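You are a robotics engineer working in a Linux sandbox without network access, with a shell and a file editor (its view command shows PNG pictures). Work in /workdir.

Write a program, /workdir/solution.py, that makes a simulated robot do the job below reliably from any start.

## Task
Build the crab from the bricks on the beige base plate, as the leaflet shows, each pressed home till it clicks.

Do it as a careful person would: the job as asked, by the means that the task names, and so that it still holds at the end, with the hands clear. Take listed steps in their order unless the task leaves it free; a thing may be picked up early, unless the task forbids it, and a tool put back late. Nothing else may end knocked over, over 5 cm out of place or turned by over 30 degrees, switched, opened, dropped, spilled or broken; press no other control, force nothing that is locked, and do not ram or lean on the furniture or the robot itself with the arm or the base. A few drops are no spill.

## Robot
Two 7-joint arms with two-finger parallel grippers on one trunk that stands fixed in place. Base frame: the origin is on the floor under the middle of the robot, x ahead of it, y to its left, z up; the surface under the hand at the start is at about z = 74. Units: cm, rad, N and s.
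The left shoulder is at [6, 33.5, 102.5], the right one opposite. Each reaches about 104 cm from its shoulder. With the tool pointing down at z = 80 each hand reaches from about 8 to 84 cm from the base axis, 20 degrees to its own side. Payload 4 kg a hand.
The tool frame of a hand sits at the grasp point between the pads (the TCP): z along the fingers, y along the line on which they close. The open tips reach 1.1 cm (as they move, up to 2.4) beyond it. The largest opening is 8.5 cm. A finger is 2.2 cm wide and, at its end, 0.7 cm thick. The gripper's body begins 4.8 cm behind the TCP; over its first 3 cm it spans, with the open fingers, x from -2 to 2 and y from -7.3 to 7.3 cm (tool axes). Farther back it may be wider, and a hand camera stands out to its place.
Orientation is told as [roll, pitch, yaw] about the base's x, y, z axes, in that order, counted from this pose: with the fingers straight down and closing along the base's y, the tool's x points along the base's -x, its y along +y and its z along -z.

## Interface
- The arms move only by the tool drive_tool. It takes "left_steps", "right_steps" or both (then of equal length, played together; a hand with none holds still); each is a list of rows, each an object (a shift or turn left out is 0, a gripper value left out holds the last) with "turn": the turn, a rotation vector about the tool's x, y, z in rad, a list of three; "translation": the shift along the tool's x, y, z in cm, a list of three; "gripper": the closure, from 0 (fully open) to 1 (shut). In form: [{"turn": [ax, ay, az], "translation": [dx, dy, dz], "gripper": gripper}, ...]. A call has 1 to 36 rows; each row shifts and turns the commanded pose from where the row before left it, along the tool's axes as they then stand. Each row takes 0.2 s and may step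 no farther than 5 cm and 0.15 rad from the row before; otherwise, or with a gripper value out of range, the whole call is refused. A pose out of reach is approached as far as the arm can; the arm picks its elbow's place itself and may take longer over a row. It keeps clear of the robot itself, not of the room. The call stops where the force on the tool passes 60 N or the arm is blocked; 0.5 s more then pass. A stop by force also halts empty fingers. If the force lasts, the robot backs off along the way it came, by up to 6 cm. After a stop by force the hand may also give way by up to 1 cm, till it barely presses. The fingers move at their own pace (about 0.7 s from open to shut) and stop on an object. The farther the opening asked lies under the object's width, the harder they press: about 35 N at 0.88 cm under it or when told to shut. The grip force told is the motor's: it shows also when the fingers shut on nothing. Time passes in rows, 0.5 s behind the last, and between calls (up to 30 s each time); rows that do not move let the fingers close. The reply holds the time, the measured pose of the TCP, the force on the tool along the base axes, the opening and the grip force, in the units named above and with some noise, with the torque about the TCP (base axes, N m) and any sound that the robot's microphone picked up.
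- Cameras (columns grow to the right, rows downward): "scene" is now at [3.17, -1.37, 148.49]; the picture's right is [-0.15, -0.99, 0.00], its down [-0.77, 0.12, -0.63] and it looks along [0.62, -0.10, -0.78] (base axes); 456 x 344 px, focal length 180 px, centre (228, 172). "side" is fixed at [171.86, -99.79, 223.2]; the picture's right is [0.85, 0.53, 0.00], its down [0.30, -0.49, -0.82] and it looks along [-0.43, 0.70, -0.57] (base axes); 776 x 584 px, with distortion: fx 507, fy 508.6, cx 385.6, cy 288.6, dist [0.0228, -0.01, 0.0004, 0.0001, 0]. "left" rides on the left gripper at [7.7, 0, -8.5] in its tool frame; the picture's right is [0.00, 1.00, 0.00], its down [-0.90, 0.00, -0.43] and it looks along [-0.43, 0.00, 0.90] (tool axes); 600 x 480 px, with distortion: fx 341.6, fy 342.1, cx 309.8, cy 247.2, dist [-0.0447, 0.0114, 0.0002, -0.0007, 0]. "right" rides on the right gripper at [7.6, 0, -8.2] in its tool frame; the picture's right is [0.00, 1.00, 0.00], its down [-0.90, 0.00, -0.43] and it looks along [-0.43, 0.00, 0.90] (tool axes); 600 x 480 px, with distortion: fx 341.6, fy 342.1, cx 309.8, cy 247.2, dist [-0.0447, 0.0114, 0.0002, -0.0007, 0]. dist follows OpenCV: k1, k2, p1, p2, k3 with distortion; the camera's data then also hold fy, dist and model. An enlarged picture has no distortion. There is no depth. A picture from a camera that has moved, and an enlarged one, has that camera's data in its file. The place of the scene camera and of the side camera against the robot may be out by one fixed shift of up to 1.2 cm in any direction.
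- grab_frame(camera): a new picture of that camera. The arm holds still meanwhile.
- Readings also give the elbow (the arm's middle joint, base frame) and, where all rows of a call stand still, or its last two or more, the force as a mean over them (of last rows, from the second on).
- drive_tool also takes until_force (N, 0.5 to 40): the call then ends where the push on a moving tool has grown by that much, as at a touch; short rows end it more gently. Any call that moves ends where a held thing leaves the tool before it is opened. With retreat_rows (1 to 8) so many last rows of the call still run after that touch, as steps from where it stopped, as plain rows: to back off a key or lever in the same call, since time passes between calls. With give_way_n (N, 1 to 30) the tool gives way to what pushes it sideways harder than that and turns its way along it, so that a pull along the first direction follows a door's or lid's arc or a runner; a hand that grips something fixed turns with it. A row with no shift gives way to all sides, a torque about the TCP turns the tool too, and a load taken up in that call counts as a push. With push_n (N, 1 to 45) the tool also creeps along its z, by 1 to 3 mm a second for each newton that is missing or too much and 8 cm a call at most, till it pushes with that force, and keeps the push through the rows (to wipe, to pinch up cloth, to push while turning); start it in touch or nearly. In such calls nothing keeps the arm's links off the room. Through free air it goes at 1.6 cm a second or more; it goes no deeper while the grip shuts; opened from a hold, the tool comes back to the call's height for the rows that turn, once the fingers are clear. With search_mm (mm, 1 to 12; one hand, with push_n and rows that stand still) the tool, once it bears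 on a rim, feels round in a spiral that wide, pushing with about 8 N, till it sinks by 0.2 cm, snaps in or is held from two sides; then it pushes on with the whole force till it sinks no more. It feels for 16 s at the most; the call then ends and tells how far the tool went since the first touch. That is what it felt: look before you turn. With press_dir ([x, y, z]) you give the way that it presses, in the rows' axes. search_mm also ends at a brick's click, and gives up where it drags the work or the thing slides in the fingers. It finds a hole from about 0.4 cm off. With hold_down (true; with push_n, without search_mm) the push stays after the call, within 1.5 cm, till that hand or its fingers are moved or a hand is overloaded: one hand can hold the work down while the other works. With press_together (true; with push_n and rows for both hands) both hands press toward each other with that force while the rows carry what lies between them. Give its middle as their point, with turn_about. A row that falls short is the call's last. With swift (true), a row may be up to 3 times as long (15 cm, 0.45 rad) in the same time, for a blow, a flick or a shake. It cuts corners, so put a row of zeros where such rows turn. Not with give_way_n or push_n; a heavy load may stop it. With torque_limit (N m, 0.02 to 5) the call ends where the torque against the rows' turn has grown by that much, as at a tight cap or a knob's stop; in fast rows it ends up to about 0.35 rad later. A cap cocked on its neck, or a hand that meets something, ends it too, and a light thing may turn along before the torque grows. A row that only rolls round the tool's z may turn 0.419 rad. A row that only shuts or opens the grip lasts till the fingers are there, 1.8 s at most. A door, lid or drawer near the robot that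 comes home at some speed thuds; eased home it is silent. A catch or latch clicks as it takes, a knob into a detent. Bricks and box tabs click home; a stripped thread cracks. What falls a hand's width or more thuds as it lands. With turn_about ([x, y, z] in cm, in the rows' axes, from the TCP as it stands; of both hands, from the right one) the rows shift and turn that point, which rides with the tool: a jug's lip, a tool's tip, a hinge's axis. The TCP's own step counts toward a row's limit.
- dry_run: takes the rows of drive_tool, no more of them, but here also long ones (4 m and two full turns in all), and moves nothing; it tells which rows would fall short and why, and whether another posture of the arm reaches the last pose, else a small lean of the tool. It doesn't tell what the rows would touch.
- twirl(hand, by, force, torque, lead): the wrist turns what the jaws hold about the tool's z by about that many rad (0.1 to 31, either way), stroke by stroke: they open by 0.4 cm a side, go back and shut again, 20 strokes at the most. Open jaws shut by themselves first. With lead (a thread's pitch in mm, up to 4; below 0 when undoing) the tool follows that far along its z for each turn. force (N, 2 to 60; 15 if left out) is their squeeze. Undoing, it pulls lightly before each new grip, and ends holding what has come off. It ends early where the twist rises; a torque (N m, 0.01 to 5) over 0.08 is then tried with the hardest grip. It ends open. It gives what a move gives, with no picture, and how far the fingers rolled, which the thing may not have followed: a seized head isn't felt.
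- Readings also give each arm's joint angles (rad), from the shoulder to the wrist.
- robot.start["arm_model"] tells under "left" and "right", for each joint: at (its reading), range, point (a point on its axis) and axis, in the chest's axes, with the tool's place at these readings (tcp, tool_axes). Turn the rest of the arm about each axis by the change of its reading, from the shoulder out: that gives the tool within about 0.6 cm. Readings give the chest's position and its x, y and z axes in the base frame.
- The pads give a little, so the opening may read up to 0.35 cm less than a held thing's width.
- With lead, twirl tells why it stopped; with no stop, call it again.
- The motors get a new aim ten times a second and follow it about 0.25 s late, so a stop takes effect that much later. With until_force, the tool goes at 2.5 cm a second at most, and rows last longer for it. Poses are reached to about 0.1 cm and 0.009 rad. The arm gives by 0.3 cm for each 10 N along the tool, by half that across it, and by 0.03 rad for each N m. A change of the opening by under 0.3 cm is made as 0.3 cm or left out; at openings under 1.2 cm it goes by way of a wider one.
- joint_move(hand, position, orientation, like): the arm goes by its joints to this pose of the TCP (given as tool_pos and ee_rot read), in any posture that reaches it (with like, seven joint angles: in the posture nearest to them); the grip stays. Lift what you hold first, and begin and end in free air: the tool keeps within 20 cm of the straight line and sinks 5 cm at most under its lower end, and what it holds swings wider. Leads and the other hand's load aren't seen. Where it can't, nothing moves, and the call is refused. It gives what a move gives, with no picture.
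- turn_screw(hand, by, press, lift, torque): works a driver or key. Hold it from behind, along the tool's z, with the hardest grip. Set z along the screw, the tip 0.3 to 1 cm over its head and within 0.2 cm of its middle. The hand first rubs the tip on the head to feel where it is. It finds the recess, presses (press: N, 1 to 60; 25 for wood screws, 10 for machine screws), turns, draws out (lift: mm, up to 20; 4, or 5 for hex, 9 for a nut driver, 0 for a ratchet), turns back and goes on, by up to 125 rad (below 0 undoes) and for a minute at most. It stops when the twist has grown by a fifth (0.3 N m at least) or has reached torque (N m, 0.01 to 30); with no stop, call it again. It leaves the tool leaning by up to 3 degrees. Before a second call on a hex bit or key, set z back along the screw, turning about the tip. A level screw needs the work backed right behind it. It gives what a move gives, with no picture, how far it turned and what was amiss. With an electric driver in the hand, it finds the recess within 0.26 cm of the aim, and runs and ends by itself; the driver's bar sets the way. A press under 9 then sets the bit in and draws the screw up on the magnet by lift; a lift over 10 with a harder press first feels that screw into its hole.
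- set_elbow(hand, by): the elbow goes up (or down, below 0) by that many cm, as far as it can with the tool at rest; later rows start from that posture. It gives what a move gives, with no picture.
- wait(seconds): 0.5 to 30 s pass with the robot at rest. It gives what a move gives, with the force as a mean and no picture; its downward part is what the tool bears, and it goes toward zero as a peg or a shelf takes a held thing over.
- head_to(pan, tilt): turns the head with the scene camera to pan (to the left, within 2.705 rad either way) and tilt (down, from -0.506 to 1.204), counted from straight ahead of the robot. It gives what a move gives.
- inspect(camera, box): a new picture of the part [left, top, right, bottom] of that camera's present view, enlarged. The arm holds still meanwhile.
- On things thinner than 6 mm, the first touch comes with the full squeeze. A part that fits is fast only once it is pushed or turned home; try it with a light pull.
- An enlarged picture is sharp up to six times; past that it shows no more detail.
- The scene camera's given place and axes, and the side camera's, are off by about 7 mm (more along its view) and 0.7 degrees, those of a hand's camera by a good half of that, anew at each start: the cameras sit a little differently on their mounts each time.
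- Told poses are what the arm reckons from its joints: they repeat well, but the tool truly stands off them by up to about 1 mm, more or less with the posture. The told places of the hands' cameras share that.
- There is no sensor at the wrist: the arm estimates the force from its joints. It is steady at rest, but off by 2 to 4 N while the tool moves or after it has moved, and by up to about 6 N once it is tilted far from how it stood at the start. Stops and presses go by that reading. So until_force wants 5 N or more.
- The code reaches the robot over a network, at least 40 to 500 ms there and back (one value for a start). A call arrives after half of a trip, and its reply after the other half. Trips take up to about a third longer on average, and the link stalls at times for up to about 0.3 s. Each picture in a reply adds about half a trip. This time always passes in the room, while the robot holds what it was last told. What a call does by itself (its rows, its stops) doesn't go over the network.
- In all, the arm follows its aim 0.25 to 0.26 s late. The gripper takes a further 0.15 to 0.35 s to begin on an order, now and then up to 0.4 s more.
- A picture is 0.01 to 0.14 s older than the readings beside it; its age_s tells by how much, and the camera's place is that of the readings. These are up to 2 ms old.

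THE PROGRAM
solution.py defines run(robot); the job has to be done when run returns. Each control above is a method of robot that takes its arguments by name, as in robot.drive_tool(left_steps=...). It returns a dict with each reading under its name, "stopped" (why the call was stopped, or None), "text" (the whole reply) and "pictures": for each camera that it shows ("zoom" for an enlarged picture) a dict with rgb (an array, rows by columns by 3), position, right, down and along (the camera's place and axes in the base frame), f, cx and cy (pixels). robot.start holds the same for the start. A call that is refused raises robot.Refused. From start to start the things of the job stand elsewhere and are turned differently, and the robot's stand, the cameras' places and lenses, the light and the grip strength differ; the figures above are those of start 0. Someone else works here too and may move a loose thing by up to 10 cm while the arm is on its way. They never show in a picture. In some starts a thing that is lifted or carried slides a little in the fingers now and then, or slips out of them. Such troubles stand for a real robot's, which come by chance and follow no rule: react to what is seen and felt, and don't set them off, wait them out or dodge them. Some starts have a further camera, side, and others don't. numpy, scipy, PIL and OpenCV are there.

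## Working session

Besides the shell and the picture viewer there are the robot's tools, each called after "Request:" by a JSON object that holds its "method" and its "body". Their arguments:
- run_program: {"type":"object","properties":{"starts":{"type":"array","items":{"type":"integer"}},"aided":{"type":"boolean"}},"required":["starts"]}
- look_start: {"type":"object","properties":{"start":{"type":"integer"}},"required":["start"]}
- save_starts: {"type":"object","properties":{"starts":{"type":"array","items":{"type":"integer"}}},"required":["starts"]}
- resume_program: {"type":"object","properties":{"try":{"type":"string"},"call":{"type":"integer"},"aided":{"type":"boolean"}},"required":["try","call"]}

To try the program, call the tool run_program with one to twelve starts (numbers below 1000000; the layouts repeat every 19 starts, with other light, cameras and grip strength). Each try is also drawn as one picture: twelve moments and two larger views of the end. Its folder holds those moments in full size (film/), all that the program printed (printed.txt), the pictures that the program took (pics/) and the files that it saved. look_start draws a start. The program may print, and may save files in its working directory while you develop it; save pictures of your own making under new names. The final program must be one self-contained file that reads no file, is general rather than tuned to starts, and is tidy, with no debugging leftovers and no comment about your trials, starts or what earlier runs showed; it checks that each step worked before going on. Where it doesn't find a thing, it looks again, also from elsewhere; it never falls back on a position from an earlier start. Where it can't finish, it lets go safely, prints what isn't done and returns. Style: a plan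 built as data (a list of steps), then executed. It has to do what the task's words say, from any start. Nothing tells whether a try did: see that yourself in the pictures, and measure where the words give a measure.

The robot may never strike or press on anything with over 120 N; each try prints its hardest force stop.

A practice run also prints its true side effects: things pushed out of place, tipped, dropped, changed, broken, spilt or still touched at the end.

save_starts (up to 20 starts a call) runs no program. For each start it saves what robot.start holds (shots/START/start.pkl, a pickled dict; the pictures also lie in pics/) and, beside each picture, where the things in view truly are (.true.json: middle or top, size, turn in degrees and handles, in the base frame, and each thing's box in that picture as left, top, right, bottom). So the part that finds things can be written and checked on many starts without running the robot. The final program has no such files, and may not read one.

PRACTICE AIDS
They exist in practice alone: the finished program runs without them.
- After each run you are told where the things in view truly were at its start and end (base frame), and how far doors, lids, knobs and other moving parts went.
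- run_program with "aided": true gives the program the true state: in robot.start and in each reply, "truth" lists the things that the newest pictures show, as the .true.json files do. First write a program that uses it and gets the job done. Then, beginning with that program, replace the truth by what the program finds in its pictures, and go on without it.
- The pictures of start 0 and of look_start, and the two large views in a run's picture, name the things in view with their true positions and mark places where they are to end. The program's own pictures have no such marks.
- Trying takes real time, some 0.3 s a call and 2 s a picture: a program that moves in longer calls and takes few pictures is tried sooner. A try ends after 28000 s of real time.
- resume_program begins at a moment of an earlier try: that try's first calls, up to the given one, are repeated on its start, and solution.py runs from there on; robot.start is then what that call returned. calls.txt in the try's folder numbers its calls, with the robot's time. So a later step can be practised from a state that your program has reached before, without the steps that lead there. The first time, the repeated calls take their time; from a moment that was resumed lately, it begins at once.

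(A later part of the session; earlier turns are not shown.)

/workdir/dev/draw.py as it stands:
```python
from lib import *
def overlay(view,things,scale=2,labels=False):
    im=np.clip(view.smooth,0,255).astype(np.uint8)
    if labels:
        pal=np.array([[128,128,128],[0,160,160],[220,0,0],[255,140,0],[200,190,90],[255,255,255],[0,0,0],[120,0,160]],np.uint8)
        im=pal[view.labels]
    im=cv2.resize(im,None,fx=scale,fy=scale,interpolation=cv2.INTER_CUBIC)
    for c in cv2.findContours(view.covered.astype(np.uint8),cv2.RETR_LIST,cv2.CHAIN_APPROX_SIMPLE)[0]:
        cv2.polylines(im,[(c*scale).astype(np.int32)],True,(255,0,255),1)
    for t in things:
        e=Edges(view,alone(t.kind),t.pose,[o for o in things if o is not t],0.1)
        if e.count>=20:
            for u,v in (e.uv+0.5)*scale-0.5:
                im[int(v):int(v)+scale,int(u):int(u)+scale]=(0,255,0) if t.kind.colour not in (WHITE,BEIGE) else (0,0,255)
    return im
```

```bash
cd /workdir; dev/S 38 135 runs/023_start11 | cut -c1-150
```

```text
 saw #38 6 of 19 plate (73.75 -9.46 74.03 y-93.4 t.2)
> set_aside orange 2x4(52.66 -1.36 74.05 y105.7 t.0) [beige base plate(73.75 -9.46 74.03 y-93.4 t.2),beige base plate(70.50 -9.71 74.03 y-93.4 t.2),be
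> pick right orange 2x4(52.66 -1.36 74.05 y105.7 t.0) grip(52.66 -1.36 77.03 y105.7 t.0)w3.16 #38 133s
.39 106 l 10 [49.99 36.05 94.1] [-.006 -.001 .468] F [-.5 1.6 -1.1] w 8.48 .1
.40 108 r 10 [52.77 -1.35 86.14] [-.001 .006 -1.295] F [-.4 -1.2 .2] w 5.45 .1
 saw #41 1 of 19
.42 110 r 4 [52.81 -1.36 79.48] [-.002 .005 -1.286] F [.3 .8 -.5] w 4.44 .1
.43 112 r 6 [52.7 -1.4 76.98] [-.002 .005 -1.288] F [-.6 -.1 1.4] w 4.44 .0
.44 114 r 1 [52.7 -1.42 77.04] [-.002 .003 -1.288] F [-2.4 .4 1.9] w 3.16 30.2
> put_down [beige base plate(73.75 -9.46 74.03 y-93.4 t.2),beige base plate(70.50 -9.71 74.03 y-93.4 t.2),beige base plate(67.25 -9.96 74.03 y-93.4 t.
.45 117 r 13 [52.53 -19.35 80.53] [-.007 .005 -2.615] F [-.5 1.0 -.5] w 4.35 .1
.46 119 r 1 [52.53 -19.35 80.52] [-.007 .005 -2.613] F [-.4 1.1 -.4] w .0 23.9
!! DROP in pass_over row 7 of 17 orange 2x4
.47 119 r 1 [52.53 -19.35 80.52] [-.007 .005 -2.614] F [-.4 1.0 -.5] w .0 24.2
!! trying again as the orange 2x4 slipped out of the fingers
== state 47 built 0
> recover #47 151s
.48 123 r 14 [52.58 -13.31 89.03] [.002 .009 1.988] F [-.9 -.5 -.1] w 8.48 .0
 saw #49 2 of 19 plate (73.73 -9.50 74.07 y-92.8 t.1)
.50 127 r 17 [52.65 -13.32 89.02] [.001 -.005 -2.19] F [-3.0 -1.2 .3] w 8.48 .0
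 saw #51 1 of 19
.52 132 r 17 [52.63 -13.36 89.0] [-.003 .002 -.094] F [-.6 -.2 1.0] w 8.48 .1
 saw #53 2 of 19 plate (73.72 -9.50 74.08 y-92.9 t.1)
 stray orange 2x4(52.53 -14.82 74.05 y58.8 t.3) [0. 0. 1.]
 truth {'centre': [52.5 -14.8 75.2] 'yaw': 59.0 'tilt': 0 'foot_top_z': [74.0 76.3]}
== state 53 built 0
> set_aside orange 2x4(52.53 -14.82 74.07 y58.8 t.0) [beige base plate(73.72 -9.50 74.08 y-92.9 t.1),beige base plate(70.47 -9.75 74.08 y-92.9 t.1),be
> pick right orange 2x4(52.53 -14.82 74.07 y58.8 t.0) grip(52.53 -14.82 77.05 y58.8 t.0)w3.16 #53 174s
.54 146 r 16 [52.53 -14.79 86.02] [.002 -.005 -2.115] F [-.2 -.2 1.2] w 5.47 .1
 saw #55 1 of 19
.56 148 r 4 [52.54 -14.78 79.35] [.002 -.005 -2.114] F [.3 .0 1.2] w 4.48 .2
.57 149 r 6 [52.55 -14.78 77.01] [.002 -.005 -2.114] F [-1.4 .3 .4] w 4.48 .1
.58 151 r 1 [52.54 -14.79 77.04] [.002 -.003 -2.114] F [-2.0 .3 1.4] w 3.16 30.3
> put_down [beige base plate(73.72 -9.50 74.08 y-92.9 t.1),beige base plate(70.47 -9.75 74.08 y-92.9 t.1),beige base plate(67.22 -10.00 74.08 y-92.9 t
.59 154 r 11 [52.59 -26.45 80.13] [.005 -.005 -3.138] F [-1.8 1.1 -.6] w 3.16 29.9
.60 157 r 12 [52.5 -26.53 77.06] [-.002 -.002 -3.138] F [-1.0 -.7 1.8] w 3.16 29.4 touch
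.61 158 r 4 [52.49 -26.54 80.11] [-.002 -.002 -3.138] F [-1.7 -1.7 -.6] w 4.44 .1
> drag_plate (60.72 -10.50 74.08 y-92.9 t.1) #61 201s
> look_at_work #61 201s
.62 161 r 8 [70.84 -10.13 87.97] [-.002 .0 -2.953] F [-1.5 1.1 .6] w 8.48 .1
 saw #63 1 of 19 plate (73.73 -9.55 74.09 y-92.9 t.0)
.64 167 r 23 [72.19 -9.49 78.48] [.002 -.002 -.056] F [.7 1.1 2.2] w 4.12 .1
.65 169 r 7 [72.24 -9.49 77.29] [-.007 .0 -.049] F [-2.7 -.3 1.9] w 4.12 .0 touch
.66 175 r 27 [59.33 -10.34 77.28] [-.002 -.005 -.047] F [.6 1.3 7.6] w 4.16 .5
.67 176 r 2 [59.11 -10.5 79.71] [-.007 .0 -.049] F [1.2 1.9 -1.3] w 4.12 .1
> look_at_work #67 223s
.68 178 r 5 [71.98 -11.47 87.96] [.007 .002 -.115] F [-.2 -.7 .6] w 8.53 .0
 saw #69 1 of 19 plate (60.98 -10.35 74.07 y-90.0 t.2)
> take step2[0] #69 226s
> pick left white 2x4(72.01 11.98 74.07 y74.0 t.1) grip(72.00 11.99 77.05 y-106.0 t.1)w3.16 #69 226s
.70 182 r 10 [49.97 -36.08 93.98] [.004 -.002 -.494] F [-1.5 .7 -.8] w 8.53 .0
.71 185 l 10 [71.89 11.98 86.44] [-.007 .002 1.287] F [-1.1 1.1 .4] w 5.47 .0
 saw #72 4 of 19
.73 188 l 4 [71.88 11.89 79.57] [-.007 .002 1.287] F [-1.3 1.4 -.2] w 4.48 .1
.74 190 l 6 [72.07 11.93 77.14] [.002 .002 1.295] F [-.4 .7 -.9] w 4.48 .1
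.75 191 l 1 [72.08 11.92 77.16] [.002 .0 1.295] F [-.8 .9 1.0] w 3.16 30.7
> put_down step=step2[0] #75 240s
.76 194 l 8 [56.36 4.94 80.44] [-.005 .002 1.045] F [-1.0 1.1 .0] w 3.16 29.7
.77 197 l 12 [56.57 4.95 77.18] [-.005 .002 1.045] F [-.3 1.6 -.6] w 3.16 29.5 touch
.78 199 l 4 [56.52 4.95 80.27] [-.007 .002 1.046] F [-1.1 .9 -2.1] w 4.44 .0
> pick right white 2x4(56.59 4.95 74.05 y59.9 t.0) grip(56.59 4.95 77.03 y59.9 t.0)w3.16 #78 250s
.79 201 l 10 [49.98 36.02 94.07] [-.001 .003 1.614] F [-1.1 .9 -1.0] w 4.44 .1
.80 205 r 13 [56.4 5.01 86.02] [-.002 .005 -2.096] F [-.7 -.6 -.1] w 5.45 .0
 saw #81 3 of 19 plate (61.02 -10.33 74.12 y-90.0 t.1)
.82 207 r 4 [56.39 4.82 79.38] [-.002 .007 -2.095] F [-.6 -.5 1.4] w 4.44 .0
.83 209 r 6 [56.52 4.83 77.03] [.0 -.002 -2.103] F [.1 -1.1 -.6] w 4.44 .1
.84 210 r 1 [56.52 4.83 77.07] [.0 -.002 -2.105] F [.0 -1.0 -.5] w 3.16 29.9
> lower_to_seat step2[0] #84 262s
.85 212 r 8 [67.34 -10.3 79.33] [.005 .0 -1.574] F [.5 .5 -.1] w 3.16 30.0
 fit white 2x4 (67.30 -10.28 76.28 y-90.1 t.3) d [.01 .054 -.05 -.002 0. -.001] o.76 e132
 fit white 2x4 (67.30 -10.29 76.27 y-90.2 t.3) d [.009 .047 -.057 -.003 .001 -.001] o.77 e131
 fit beige base plate (61.00 -10.33 74.08 y-90.0 t.1) d [-.023 .002 .012 -.002 -0. 0. ] o.83 e967
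 fit beige base plate (61.00 -10.33 74.08 y-90.0 t.1) d [0. -0. 0. -0. -0. 0.] o.83 e968
.87 214 r 2 [67.37 -10.34 78.7] [-.005 .002 -1.566] F [-1.5 .9 2.0] w 3.16 30.1
 fit white 2x4 (67.37 -10.33 75.70 y-89.7 t.2) d [0. 0. -.001 -0. 0. 0. ] o.75 e130
 fit white 2x4 (67.36 -10.33 75.70 y-89.7 t.2) d [-0. -.005 -.005 -.001 0. 0. ] o.75 e130
 fit beige base plate (61.00 -10.33 74.08 y-90.0 t.1) d [.005 -.006 -0. 0. 0. 0. ] o.83 e931
.89 216 r 5 [67.41 -10.35 78.04] [.004 .0 -1.574] F [-1.6 1.4 -.2] w 3.16 29.9 touch
< lower_to_seat (67.39 -10.37 77.72 y90.0 t.1)
> find_studs step2[0] (67.39 -10.37 77.72 y90.0 t.1) #89 273s
.90 222 r 24 [67.26 -10.22 78.04] [-.005 -.003 -1.566] F [-2.7 .8 3.0] w 3.16 30.2
< find_studs True
.91 223 r 4 [67.28 -10.24 78.03] [-.007 -.003 -1.566] F [-2.4 .9 11.3] w 3.16 29.2
.92 224 r 4 [67.27 -10.24 78.0] [-.005 -.003 -1.566] F [.2 1.3 20.7] w 3.16 29.6
.93 226 r 4 [67.24 -10.27 77.68] [.0 -.001 -1.566] F [3.9 1.2 23.8] w 3.16 30.0 heard: click
.94 227 r 2 [67.21 -10.29 77.69] [-.01 -.002 -1.566] F [.1 -1.8 1.5] w 3.16 29.8
> stand_back step2[0] #94 292s
.95 228 r 3 [67.24 -10.24 80.25] [-.008 -.005 -1.566] F [.1 -.1 -1.9] w 4.05 .1
.96 230 r 4 [67.29 -10.2 82.77] [-.008 -.005 -1.566] F [-.2 .0 .0] w 6.03 .1
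 fit beige base plate (60.82 -10.31 74.09 y-89.5 t.1) d [.065 .026 .026 -.002 .001 .009] o.83 e1411
 fit beige base plate (60.82 -10.31 74.09 y-89.5 t.1) d [0. -0. -0. -0. 0. 0.] o.83 e1412
 fit white 2x4 (67.22 -10.25 74.73 y-89.5 t.1) d [-.003 -.004 .005 -.001 0. -0. ] o.82 e139
< stand_back [.004 -.003 .005 -0. -.001 -0. ]
== state 97 built 1
> take step2[1] #97 296s
> pick left white 2x4(71.28 28.61 74.08 y95.1 t.0) grip(71.27 28.61 77.06 y-84.9 t.0)w3.16 #97 296s
.98 233 r 10 [50.02 -36.02 94.24] [.002 -.002 -1.981] F [-.6 1.0 .8] w 6.03 .1
.99 235 l 7 [71.21 28.52 86.1] [-.005 .0 1.66] F [-.8 1.5 -1.1] w 5.45 .0
 saw #100 3 of 18
.101 238 l 4 [71.26 28.54 79.38] [-.005 .0 1.66] F [-1.5 1.5 -.6] w 4.44 .1
.102 239 l 6 [71.31 28.55 77.07] [-.007 .0 1.66] F [-1.2 .8 -.6] w 4.44 .0
.103 241 l 1 [71.3 28.55 77.07] [-.005 .0 1.66] F [-1.2 .9 -.5] w 3.16 29.9
> put_down step=step2[1] #103 307s
.104 244 l 11 [55.91 4.87 80.14] [-.005 .003 1.045] F [-.4 .6 -.9] w 3.16 29.8
.105 247 l 12 [56.03 4.95 77.06] [.0 -.001 1.046] F [-.6 2.2 1.3] w 3.16 30.1 touch
.106 248 l 4 [55.98 4.93 80.11] [-.002 .0 1.046] F [-.9 .6 -.5] w 4.44 .2
> pick right white 2x4(56.07 5.01 74.05 y59.9 t.0) grip(56.07 5.01 77.03 y59.9 t.0)w3.16 #106 317s
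.107 251 l 10 [49.93 35.99 94.05] [.001 .002 1.622] F [-.3 1.0 -.9] w 4.44 .1
.108 254 r 12 [55.94 5.04 86.0] [.004 -.002 -2.089] F [.1 -.3 1.8] w 5.45 .0
 saw #109 3 of 18 plate (60.83 -10.26 74.09 y-89.5 t.1)
.110 256 r 4 [55.87 4.88 79.36] [.004 -.002 -2.089] F [.8 1.9 -.1] w 4.44 .1
.111 258 r 6 [56.0 4.95 77.11] [-.005 -.002 -2.105] F [-.6 .8 -.5] w 4.44 .0
.112 260 r 1 [56.0 4.94 77.12] [-.005 -.002 -2.105] F [-.6 .9 -.2] w 3.16 30.2
> lower_to_seat step2[1] #112 329s
.113 262 r 7 [60.77 -10.26 81.37] [-.002 -.004 -1.558] F [-1.1 -.1 .7] w 3.16 29.5
 fit white 2x4 (60.78 -10.30 78.31 y-89.2 t.2) d [.006 -.007 -.039 -.001 -0. -0. ] o.72 e128
 fit white 2x4 (60.78 -10.31 78.30 y-89.2 t.2) d [.006 -.017 -.049 -.003 -.001 -0. ] o.72 e128
 fit beige base plate (60.81 -10.26 74.07 y-89.5 t.1) d [-.017 -.004 .006 -.002 -0. .02 ] o.82 e1077
 fit beige base plate (60.81 -10.26 74.07 y-89.5 t.1) d [-0. -0. 0. -0. -0. -0.] o.82 e1077
.115 264 r 8 [60.8 -10.2 78.79] [-.002 -.004 -1.558] F [-1.8 .4 .1] w 4.35 .1
.116 266 r 1 [60.81 -10.2 78.82] [-.002 -.004 -1.558] F [-1.9 .5 .4] w 3.16 29.9
!! DROP in lower_to_seat row 5 of 6 white 2x4
!! trying again as the white 2x4 met something over its seat
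> look_at_work #116 339s
.117 268 r 4 [60.89 -13.26 88.06] [-.002 -.004 -1.558] F [-.1 1.1 -.4] w 3.16 29.4
 saw #118 0 of 17
.119 271 r 13 [63.8 -10.2 96.11] [-.004 .0 .0] F [.1 1.1 -2.1] w 3.16 30.3 heard: thud
 saw #120 3 of 17
> survey -4.54 #120 353s
.121 275 r 4 [55.97 -15.5 98.05] [.0 .0 -.051] F [-.5 1.5 -.7] w 3.16 29.3
 saw #122 5 of 17
.123 279 r 7 [72.05 -32.52 98.14] [.073 -.189 -.393] F [.6 1.3 -.6] w 3.16 29.9
 saw #124 4 of 17
.125 284 r 9 [70.07 -3.45 98.22] [.12 -.277 .017] F [-1.0 1.7 -.1] w 3.16 29.7
 saw #126 4 of 17
.127 290 r 11 [50.03 -36.0 94.19] [-.003 -.003 -.471] F [-.8 .8 .8] w 3.16 30.1
.128 293 l 13 [55.95 15.45 97.95] [.004 .0 .054] F [-.4 1.3 -.1] w 8.53 .0
 saw #129 10 of 18
.130 297 l 7 [71.94 32.56 97.94] [-.08 -.18 .395] F [-.1 .6 -.1] w 8.53 .0
 saw #131 4 of 18
.132 301 l 9 [69.95 3.41 97.97] [-.122 -.276 -.025] F [-1.1 1.0 .4] w 8.53 .0
 saw #133 5 of 18
< survey [view#122,view#124,view#126,view#129]
!! trying again as the base plate is not to be seen
> look_at_work #133 407s
.134 306 l 11 [49.91 35.94 94.02] [-.003 .005 .473] F [-1.7 1.1 .2] w 8.53 .0
.135 309 r 9 [63.79 -10.31 88.19] [-.002 -.003 -.014] F [-.5 1.1 -.7] w 3.16 30.5
```

```bash
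cd /workdir; dev/S 136 200 runs/023_start11 | grep -v "^ fit" | cut -c1-150 | head -90
```

```text
 saw #136 0 of 18
.137 312 r 4 [63.78 -10.3 96.15] [-.002 -.001 .003] F [-.3 .7 .2] w 3.16 29.3
 saw #138 3 of 18
> survey -.35 #138 426s
.139 316 r 5 [55.94 -19.65 98.14] [-.002 -.004 -.131] F [.1 1.3 -1.8] w .0 21.5 the held thing left the tool heard: thud stopped in row 5 (
.140 317 r 1 [55.94 -19.65 98.13] [-.002 -.002 -.131] F [.1 1.3 -1.8] w .0 22.4
!! trying again as the white 2x4 slipped out of the fingers
== state 140 built 1
> recover #140 432s
.141 318 r 4 [59.8 -15.16 89.06] [.0 .0 -.176] F [-.8 .1 1.2] w 8.53 .0
 saw #142 3 of 19
.143 324 r 16 [59.84 -15.08 89.08] [-.004 .002 -2.272] F [.3 2.4 -.8] w 8.53 .1
 saw #144 3 of 18
.145 329 r 17 [59.76 -15.06 89.03] [-.001 -.002 1.908] F [-1.2 -.6 -.8] w 8.53 .0
 saw #146 1 of 18
 stray white 2x4(58.70 -24.44 76.40 y-84.5 t.3) [0. -0. -1.]
 truth {'centre': [56.3 -23.2 77.4] 'yaw': -102.0 'tilt': 93 'foot_top_z': [74.0 80.7]}
 truth {'centre': [66.4 -7.4 75.8] 'yaw': -43.0 'tilt': 0 'foot_top_z': [74.6 77.0]}
> righting_grip white 2x4(58.70 -24.44 76.40 y-84.5 t.3) #146 458s
< righting_grip [right,grip(58.58 -23.25 76.71 y-84.5 t.2)w3.16]
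.147 341 r 4 [58.51 -23.24 85.73] [.0 -.002 1.668] F [.8 .1 .3] w 5.45 .0
.149 343 r 4 [58.56 -23.33 79.32] [.002 .0 1.668] F [-.5 1.6 .5] w 4.44 .1
.150 344 r 6 [58.55 -23.17 76.84] [.0 .0 1.668] F [-.3 -.6 .7] w 4.44 .1
.151 346 r 1 [58.61 -23.15 76.96] [.0 -.002 1.67] F [-.4 -1.7 4.1] w 3.16 30.0
> put_down #151 475s
.152 352 r 31 [71.72 -51.2 79.74] [-.014 1.199 -2.105] F [-1.5 -1.6 .2] w 3.16 29.8
.153 356 r 12 [71.69 -51.24 76.85] [-.012 1.201 -2.103] F [-1.9 -1.1 1.6] w 3.16 30.6 touch
.154 358 r 6 [68.57 -56.74 79.36] [-.011 1.199 -2.101] F [.3 -.4 -.4] w 4.48 .0
== state 154 built 1
> recover #154 492s
.155 363 r 21 [72.1 -50.4 89.11] [-.004 -.007 -.756] F [-2.0 .3 -1.4] w 8.48 .1
 saw #156 4 of 20
.157 368 r 17 [72.09 -50.42 89.0] [.004 -.002 -2.852] F [-1.0 .8 -.8] w 8.48 .0
 saw #158 4 of 20
.159 373 r 17 [72.1 -50.43 89.05] [-.003 .001 1.334] F [1.7 1.8 -.5] w 8.48 .0
 saw #160 4 of 20
 stray white 2x4(73.99 -47.19 76.39 y61.9 t.2) [0. 0. -1.]
 truth {'centre': [72.8 -49.3 77.2] 'yaw': 60.0 'tilt': 113 'foot_top_z': [73.8 80.6]}
> righting_grip white 2x4(73.99 -47.19 76.39 y61.9 t.2) #160 522s
< righting_grip [right,grip(73.42 -48.26 76.92 y-118.0 t35.5)w3.16]
.161 388 r 8 [70.9 -52.92 84.29] [-.005 -.618 1.084] F [.6 -1.1 .6] w 5.47 .1
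.163 390 r 4 [72.33 -50.17 79.93] [-.005 -.616 1.084] F [-1.7 -.4 .5] w 4.48 .1
.164 392 r 8 [73.33 -48.26 76.91] [-.003 -.618 1.084] F [-.2 .1 .7] w 4.48 .0
.165 394 r 1 [73.37 -48.29 76.9] [-.005 -.618 1.084] F [-.8 .6 -.4] w 3.16 29.8
> put_down #165 540s
.166 400 r 28 [64.31 -56.75 81.27] [.003 1.202 -2.618] F [.1 -.5 .4] w 3.16 30.0
.167 404 r 12 [64.39 -56.8 78.25] [.012 1.204 -2.609] F [1.1 -.3 1.7] w 3.16 30.0 touch
.168 406 r 6 [58.85 -59.87 80.68] [.014 1.204 -2.607] F [.4 -.9 .3] w 4.48 .1
== state 168 built 1
> recover #168 557s
.169 411 r 23 [65.04 -56.3 89.02] [.0 -.002 -.871] F [-.5 .7 -.2] w 8.48 .0
 saw #170 4 of 20
.171 416 r 17 [65.05 -56.35 89.02] [.003 -.002 -2.969] F [-.8 1.8 -1.6] w 8.48 .0
 saw #172 5 of 20
.173 421 r 16 [65.06 -56.34 89.01] [.002 .002 1.217] F [-1.7 -.4 1.8] w 8.48 .0
 saw #174 4 of 20
 stray white 2x4(70.31 -53.49 76.39 y29.7 t.3) [0. 0. -1.]
 truth {'centre': [66.1 -55.8 77.4] 'yaw': 29.0 'tilt': 76 'foot_top_z': [74.0 80.8]}
> righting_grip white 2x4(70.31 -53.49 76.39 y29.7 t.3) #174 585s
< righting_grip [right,grip(69.87 -52.72 76.46 y119.6 t35.5)w6.36]
.175 440 r 35 [67.25 -48.07 83.75] [.002 -.621 -1.047] F [-.8 .8 .2] w 8.48 .0
.177 442 r 4 [69.08 -51.38 78.43] [.002 -.621 -1.047] F [.7 1.6 .9] w 7.69 .0
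.178 444 r 6 [69.91 -52.73 76.45] [.002 -.62 -1.058] F [-1.2 1.3 1.0] w 7.69 .0
.179 446 r 1 [69.9 -52.7 76.43] [.002 -.62 -1.056] F [-.2 1.3 1.5] w 6.36 29.6
> put_down #179 607s
.180 451 r 25 [59.76 -61.97 79.49] [-.003 1.199 -2.614] F [-.7 -.1 .5] w 3.77 1.5 the held thing left the tool stopped in row 25
.181 452 r 1 [59.76 -61.97 79.48] [-.003 1.199 -2.614] F [-.3 -1.5 .9] w .0 23.7
!! trying again as the white 2x4 slipped out of the fingers
== state 181 built 1
> recover #181 618s
.182 457 r 23 [64.34 -57.84 89.01] [.002 .002 -.897] F [-.7 .1 .7] w 8.53 .2
 saw #183 3 of 20
.184 462 r 17 [64.36 -57.87 89.04] [-.004 .0 -2.997] F [.2 -.9 1.0] w 8.53 .1
 saw #185 4 of 20
.186 468 r 16 [64.33 -57.89 89.05] [-.004 -.002 1.187] F [2.1 -.2 -1.1] w 8.53 .2
 saw #187 4 of 20
 stray white 2x4(64.72 -60.82 76.41 y-29.0 t.3) [.01 -0. -1. ]
 truth {'centre': [64.7 -60.7 75.2] 'yaw': 151.0 'tilt': 180 'foot_top_z': [74.0 76.3]}
> righting_grip white 2x4(64.72 -60.82 76.41 y-29.0 t.3) #187 646s
< righting_grip [right,grip(64.72 -60.83 76.72 y-29.0 t.1)w3.16]
.188 482 r 12 [64.72 -60.84 85.67] [.0 .0 2.636] F [.8 -.7 -.9] w 5.45 .2
.190 484 r 4 [64.7 -60.83 79.38] [.0 .0 2.634] F [.5 1.3 .6] w 4.44 .1
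.191 486 r 6 [64.67 -60.85 76.66] [.0 .0 2.634] F [2.4 -.2 1.2] w 4.44 .0
.192 487 r 1 [64.68 -60.86 76.67] [.0 .0 2.634] F [2.3 -.2 1.5] w 3.16 29.8
> put_down #192 663s
.193 492 r 20 [52.79 -61.89 80.89] [-.004 1.203 -2.622] F [-1.2 -1.2 -.6] w 3.16 29.6
.194 495 r 12 [52.93 -61.98 77.77] [-.004 1.203 -2.622] F [-1.4 -1.3 .7] w 3.16 30.2 touch
.195 498 r 6 [47.47 -65.14 80.18] [-.002 1.203 -2.622] F [2.4 .1 -2.1] w 4.48 .0
== state 195 built 1
> recover #195 676s
```

```bash
cd /workdir; python dev/views.py runs/023_start11 114 118 120 136 ; echo
```

```text
(no output)
```

View /workdir/dev/a.png

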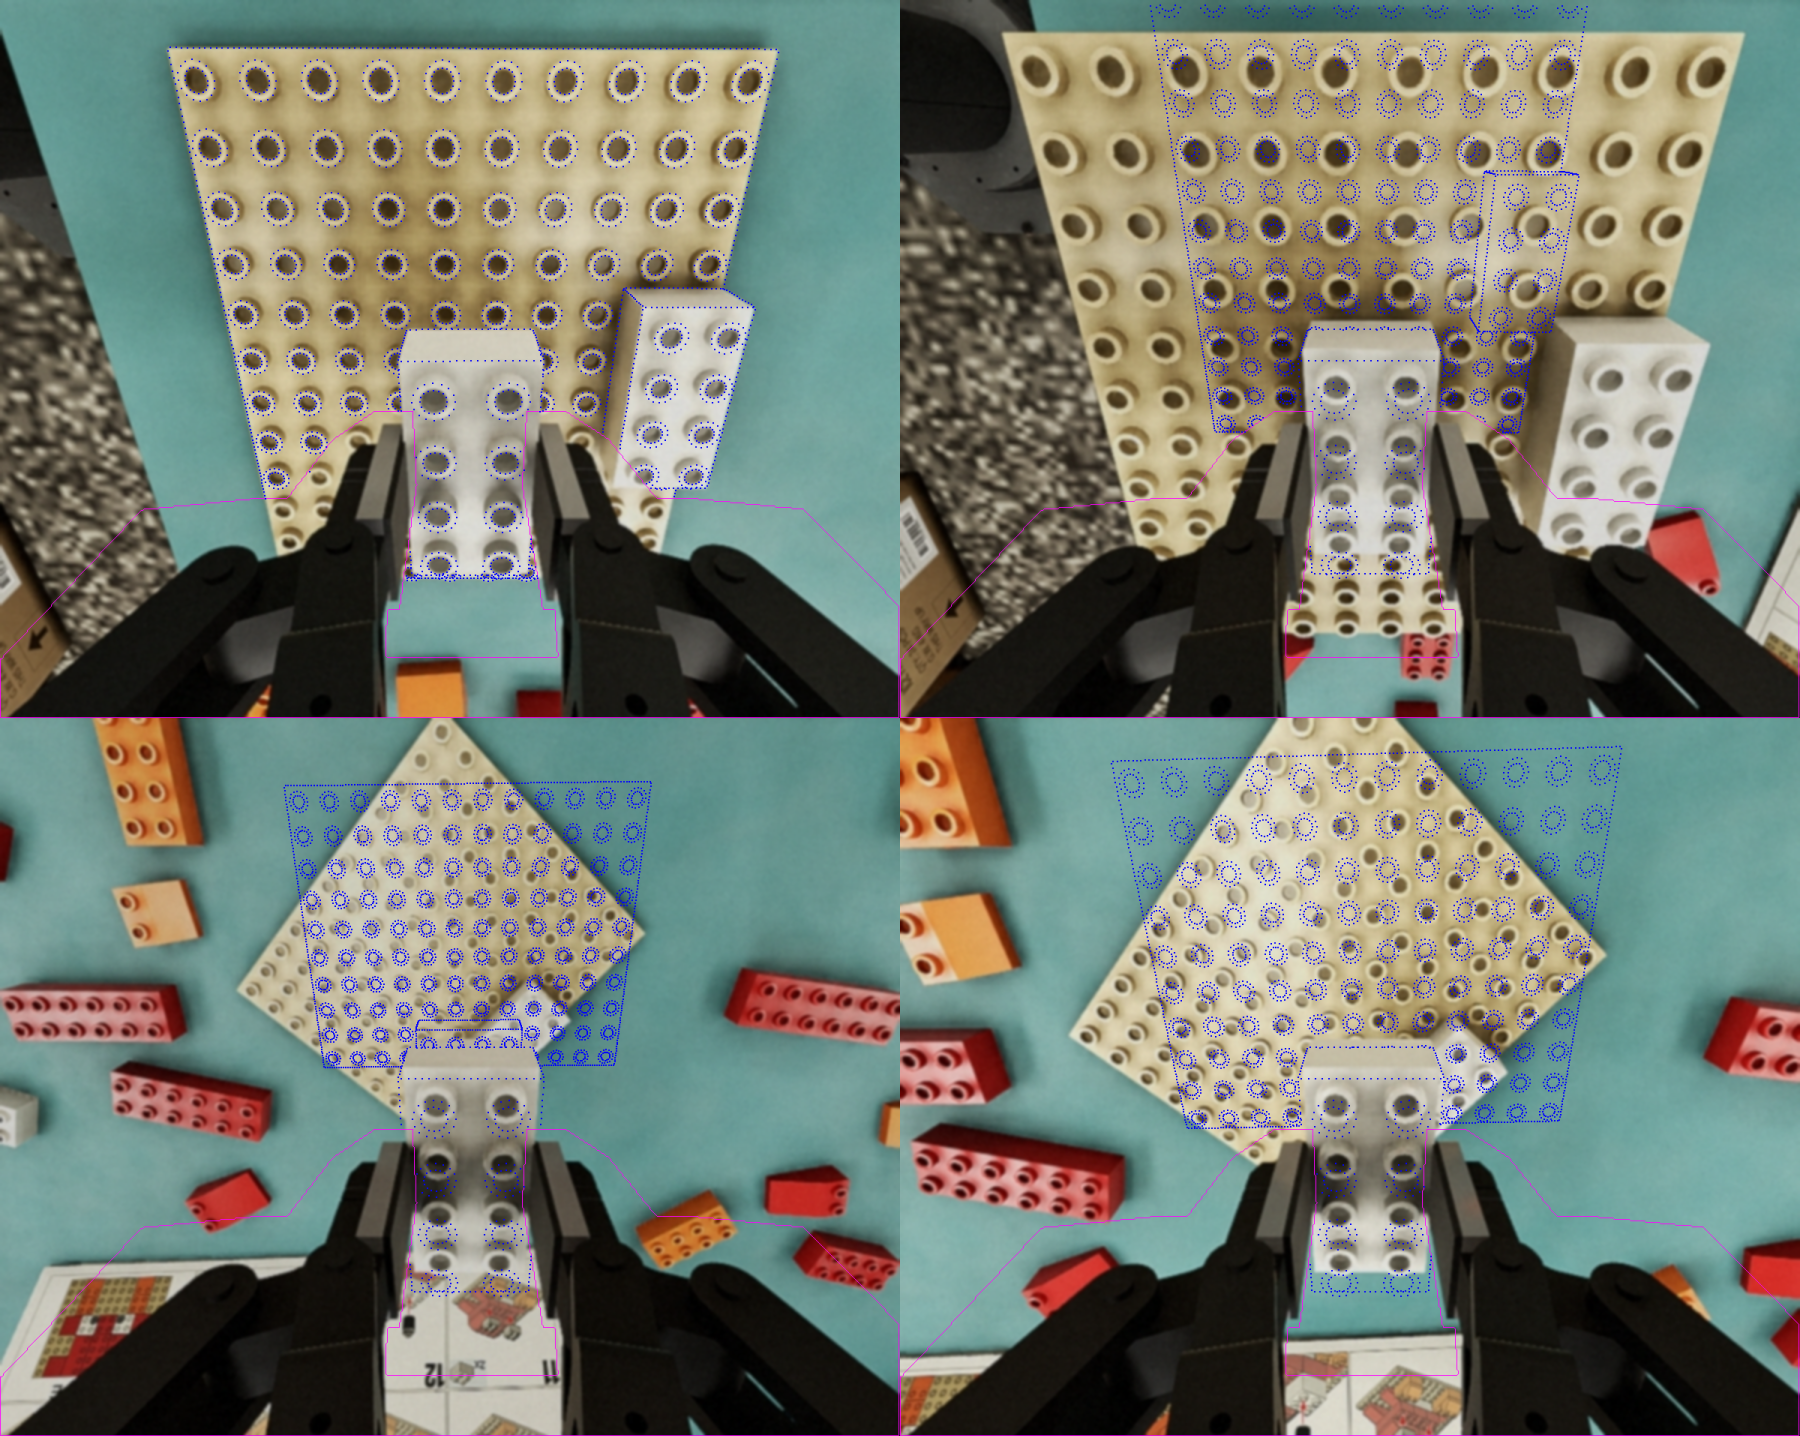

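```bash
cd /workdir; dev/S 735 900 runs/023_start12 | grep -v "^ fit\|truth\| l [0-9]* \[" | cut -c1-130 | grep -v "w 8\.[45]" | head -120
```

```text
.735 1550 r 1 [68.52 -17.41 76.99] [.005 -.007 .007] F [.0 .9 2.2] w 3.15 19.7 stops so far: 1
> lower_to_seat step11[17] #735 2171s
.736 1553 r 9 [57.42 -10.89 85.05] [.0 -.002 -.201] F [-1.0 -.4 .3] w 4.35 .1 stops so far: 1
.737 1554 r 1 [57.42 -10.89 85.03] [.0 .0 -.201] F [-1.1 -.5 .2] w .0 10.5 stops so far: 1
!! DROP in pass_over row 3 of 7 white 2x2
.738 1555 r 1 [57.42 -10.89 85.04] [.0 -.002 -.201] F [-1.1 -.5 .3] w .0 10.6 stops so far: 1
!! trying again as the white 2x2 slipped out of the fingers
== state 738 built 17
> recover #738 2176s
 saw #740 1 of 2 plate (57.96 -7.66 74.06 y-101.5 t.2)
 saw #742 1 of 2 plate (57.98 -7.76 74.12 y-101.5 t.2)
 saw #744 1 of 2 plate (57.92 -7.72 74.07 y-101.5 t.1)
 stray white 2x2(60.16 -7.17 81.61 y-78.2 t67.7) [.68 .62 .38]
> righting_grip white 2x2(60.16 -7.17 81.61 y-78.2 t67.7) #744 2202s
< righting_grip [right,grip(58.11 -7.47 83.22 y150.1 t38.6)w3.16]
.745 1588 r 34 [55.36 -12.35 90.23] [.672 .0 -.52] F [.6 -1.4 .2] w 5.47 .1 stops so far: 1
.747 1589 r 4 [57.17 -9.11 85.64] [.672 .002 -.52] F [-1.1 .2 1.0] w 4.48 .0 stops so far: 1
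.748 1591 r 7 [58.11 -7.53 83.21] [.672 .002 -.52] F [-1.3 .5 1.6] w 4.48 .0 stops so far: 1
.749 1593 r 1 [58.09 -7.52 83.22] [.672 .0 -.52] F [-1.2 .6 1.6] w .0 16.2 stops so far: 1
.750 1595 r 2 [56.82 -9.71 86.39] [.672 -.001 -.522] F [-.7 .9 1.3] w 4.45 .1 stops so far: 1
!! trying again as the fingers missed the white 2x2
== state 750 built 17
> recover #750 2225s
 saw #752 1 of 2 plate (57.98 -7.65 74.08 y-101.5 t.1)
 saw #754 1 of 2 plate (58.01 -7.71 74.11 y-101.5 t.2)
 saw #756 1 of 2 plate (57.95 -7.70 74.07 y-101.5 t.1)
 stray None None
> search_for white 2x2 1 #756 2246s
> survey .05 #756 2246s
 saw #758 4 of 5 plate (57.89 -7.67 74.04 y-101.5 t.2)
 saw #760 0 of 5
 saw #762 0 of 5
 saw #765 3 of 5 plate (58.12 -7.68 74.06 y-101.3 t.2)
 saw #767 0 of 5
 saw #769 0 of 5
< survey [view#758,view#760,view#762,view#765]
== state 769 built 17
> take step11[17] #769 2282s
> pick right white 2x2(49.17 -38.42 74.10 y1.0 t.0) grip(49.17 -38.42 77.08 y91.0 t.0)w3.16 #769 2282s
.771 1650 r 9 [49.26 -38.45 86.05] [.0 -.003 -1.556] F [-1.8 1.1 .1] w 5.47 .0 stops so far: 1
 saw #772 0 of 5
!! trying again as the white 2x2 is not where it was seen
> look_at_work #772 2287s
 saw #774 1 of 4 plate (57.98 -7.67 74.08 y-101.5 t.2)
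== state 774 built 17
> take step11[17] #774 2292s
> search_for white 2x2 1 #774 2292s
> survey -2.87 #774 2292s
 saw #776 2 of 5 plate (57.90 -7.64 74.04 y-101.4 t.2)
 saw #778 0 of 5
 saw #780 0 of 5
 saw #783 3 of 5 plate (58.12 -7.72 74.05 y-101.3 t.2)
 saw #785 0 of 5
 saw #787 0 of 5
< survey [view#776,view#778,view#780,view#783]
> pick right white 2x2(49.19 -38.41 74.10 y.9 t.0) grip(49.19 -38.41 77.08 y-89.1 t.0)w3.16 #787 2317s
.789 1688 r 32 [49.28 -38.36 85.98] [.0 .0 1.581] F [-.4 1.7 1.2] w 5.47 .0 stops so far: 1
 saw #790 0 of 5
!! trying again as the white 2x2 is not where it was seen
> look_at_work #790 2327s
 saw #792 1 of 4 plate (57.94 -7.70 74.07 y-101.5 t.1)
== state 792 built 17
> take step11[17] #792 2332s
> search_for white 2x2 1 #792 2332s
> survey 5.54 #792 2332s
 saw #794 2 of 5 plate (57.85 -7.64 74.02 y-101.4 t.2)
 saw #796 0 of 5
 saw #798 0 of 5
 saw #801 2 of 5
 saw #803 0 of 5
 saw #805 0 of 5
< survey [view#794,view#796,view#798,view#801]
!! trying again as a white 2x2 is missing
== state 805 built 17
> recover #805 2356s
 saw #808 0 of 5
 saw #810 1 of 5 plate (57.90 -7.77 74.10 y-101.4 t.3)
 saw #812 1 of 5 plate (57.83 -7.71 74.04 y-101.4 t.1)
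 stray None None
> search_for white 2x2 1 #812 2384s
> survey 2.58 #812 2384s
 saw #814 3 of 4 plate (57.89 -7.61 74.04 y-101.4 t.1)
 saw #816 0 of 4
 saw #818 0 of 4
 saw #821 3 of 4 plate (58.14 -7.71 74.03 y-101.3 t.3)
 saw #823 0 of 4
 saw #825 0 of 4
< survey [view#814,view#816,view#818,view#821]
!! trying again as a white 2x2 is missing
== state 825 built 17
> recover #825 2418s
 saw #828 0 of 4
 saw #830 0 of 4
 saw #832 0 of 4
 stray white 2x2(89.72 -26.50 76.25 y-12.6 t74.6) [-.96 .03 -.27]
> righting_grip white 2x2(89.72 -26.50 76.25 y-12.6 t74.6) #832 2444s
< righting_grip [right,grip(87.52 -26.22 77.15 y173.3 t19.5)w3.16]
.833 1802 r 36 [84.68 -25.8 85.75] [-.026 -.34 -.117] F [-.6 1.7 .9] w 5.47 .1 stops so far: 1
.835 1804 r 4 [86.73 -26.1 80.16] [-.026 -.34 -.117] F [-1.4 -.6 .8] w 4.48 .1 stops so far: 1
.836 1806 r 7 [87.62 -26.27 77.46] [-.018 -.34 -.12] F [-.6 .8 2.1] w 4.48 .1 touch stops so far: 1
.837 1807 r 1 [86.22 -25.98 81.05] [-.017 -.339 -.12] F [-.7 .7 -.6] w 4.48 .1 stops so far: 1
!! trying again as the fingers met something beside the white 2x2
== state 837 built 17
> recover #837 2464s
 saw #839 0 of 4
 saw #841 0 of 4
 saw #843 0 of 4
 stray white 2x2(89.61 -26.47 76.74 y-97.3 t17.4) [.03 -.3 -.95]
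> righting_grip white 2x2(89.61 -26.47 76.74 y-97.3 t17.4) #843 2487s
< righting_grip [right,grip(89.09 -27.20 77.60 y-81.0 t42.4)w3.16]
.844 1833 r 7 [85.53 -32.25 84.21] [-.487 -.58 1.728] F [-2.4 -.4 1.7] w 5.47 .1 stops so far: 1
.846 1835 r 4 [87.89 -28.71 79.73] [-.491 -.579 1.73] F [-2.3 -1.0 3.5] w 4.52 .6 stops so far: 1
.847 1837 r 7 [89.16 -27.27 77.56] [-.483 -.59 1.726] F [-3.2 -1.2 2.6] w 4.52 .2 stops so far: 1
.848 1839 r 1 [89.13 -27.2 77.53] [-.483 -.59 1.726] F [-1.2 -.4 1.8] w .0 14.5 stops so far: 1
.849 1841 r 2 [87.65 -29.42 80.52] [-.483 -.59 1.726] F [-1.9 .3 1.5] w 4.52 .0 stops so far: 1
!! trying again as the fingers missed the white 2x2
== state 849 built 17
> recover #849 2504s
 saw #851 0 of 4
 saw #853 0 of 4
```

```bash
cd /workdir; python dev/views.py runs/023_start12 740 744 752 756 772 832; grep -c "stops so far" runs/023_start12/log.txt; grep -m1 -B6 "stops so far" runs/023_start12/log.txt | cut -c1-200
```

```text
162
    .652 1384 r 6 [63.84, -6.24, 83.24] [-0.003, 0.0, -1.767] F [-0.9, 0.3, 1.2] w 0.0 10.7 the force on the tool change
    .653 1386 r 4 [63.84, -6.22, 83.23] [0.0, -0.002, -1.767] F [1.4, 0.8, 7.7] w 0.0 9.9 
    .654 1387 r 4 [63.82, -6.27, 83.18] [-0.002, -0.002, -1.768] F [1.4, 0.5, 16.6] w 0.0 10.3 
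    .655 1388 r 4 [63.8, -6.28, 83.17] [-0.002, -0.002, -1.77] F [2.3, 1.3, 24.2] w 0.0 10.4 
    .656 1390 r 4 [63.8, -6.28, 83.17] [-0.004, -0.002, -1.772] F [2.1, 1.6, 33.1] w 0.0 9.9 
    .657 1391 r 4 [63.79, -6.28, 83.16] [0.0, -0.002, -1.77] F [3.4, 2.7, 41.3] w 0.0 10.1 
    .658 1393 r 4 [63.85, -6.31, 83.19] [-0.002, -0.003, -1.773] F [-2.7, 0.2, 3.6] w 0.0 15.0 the arm was blocked; the com heard: click stops so far: 1
```

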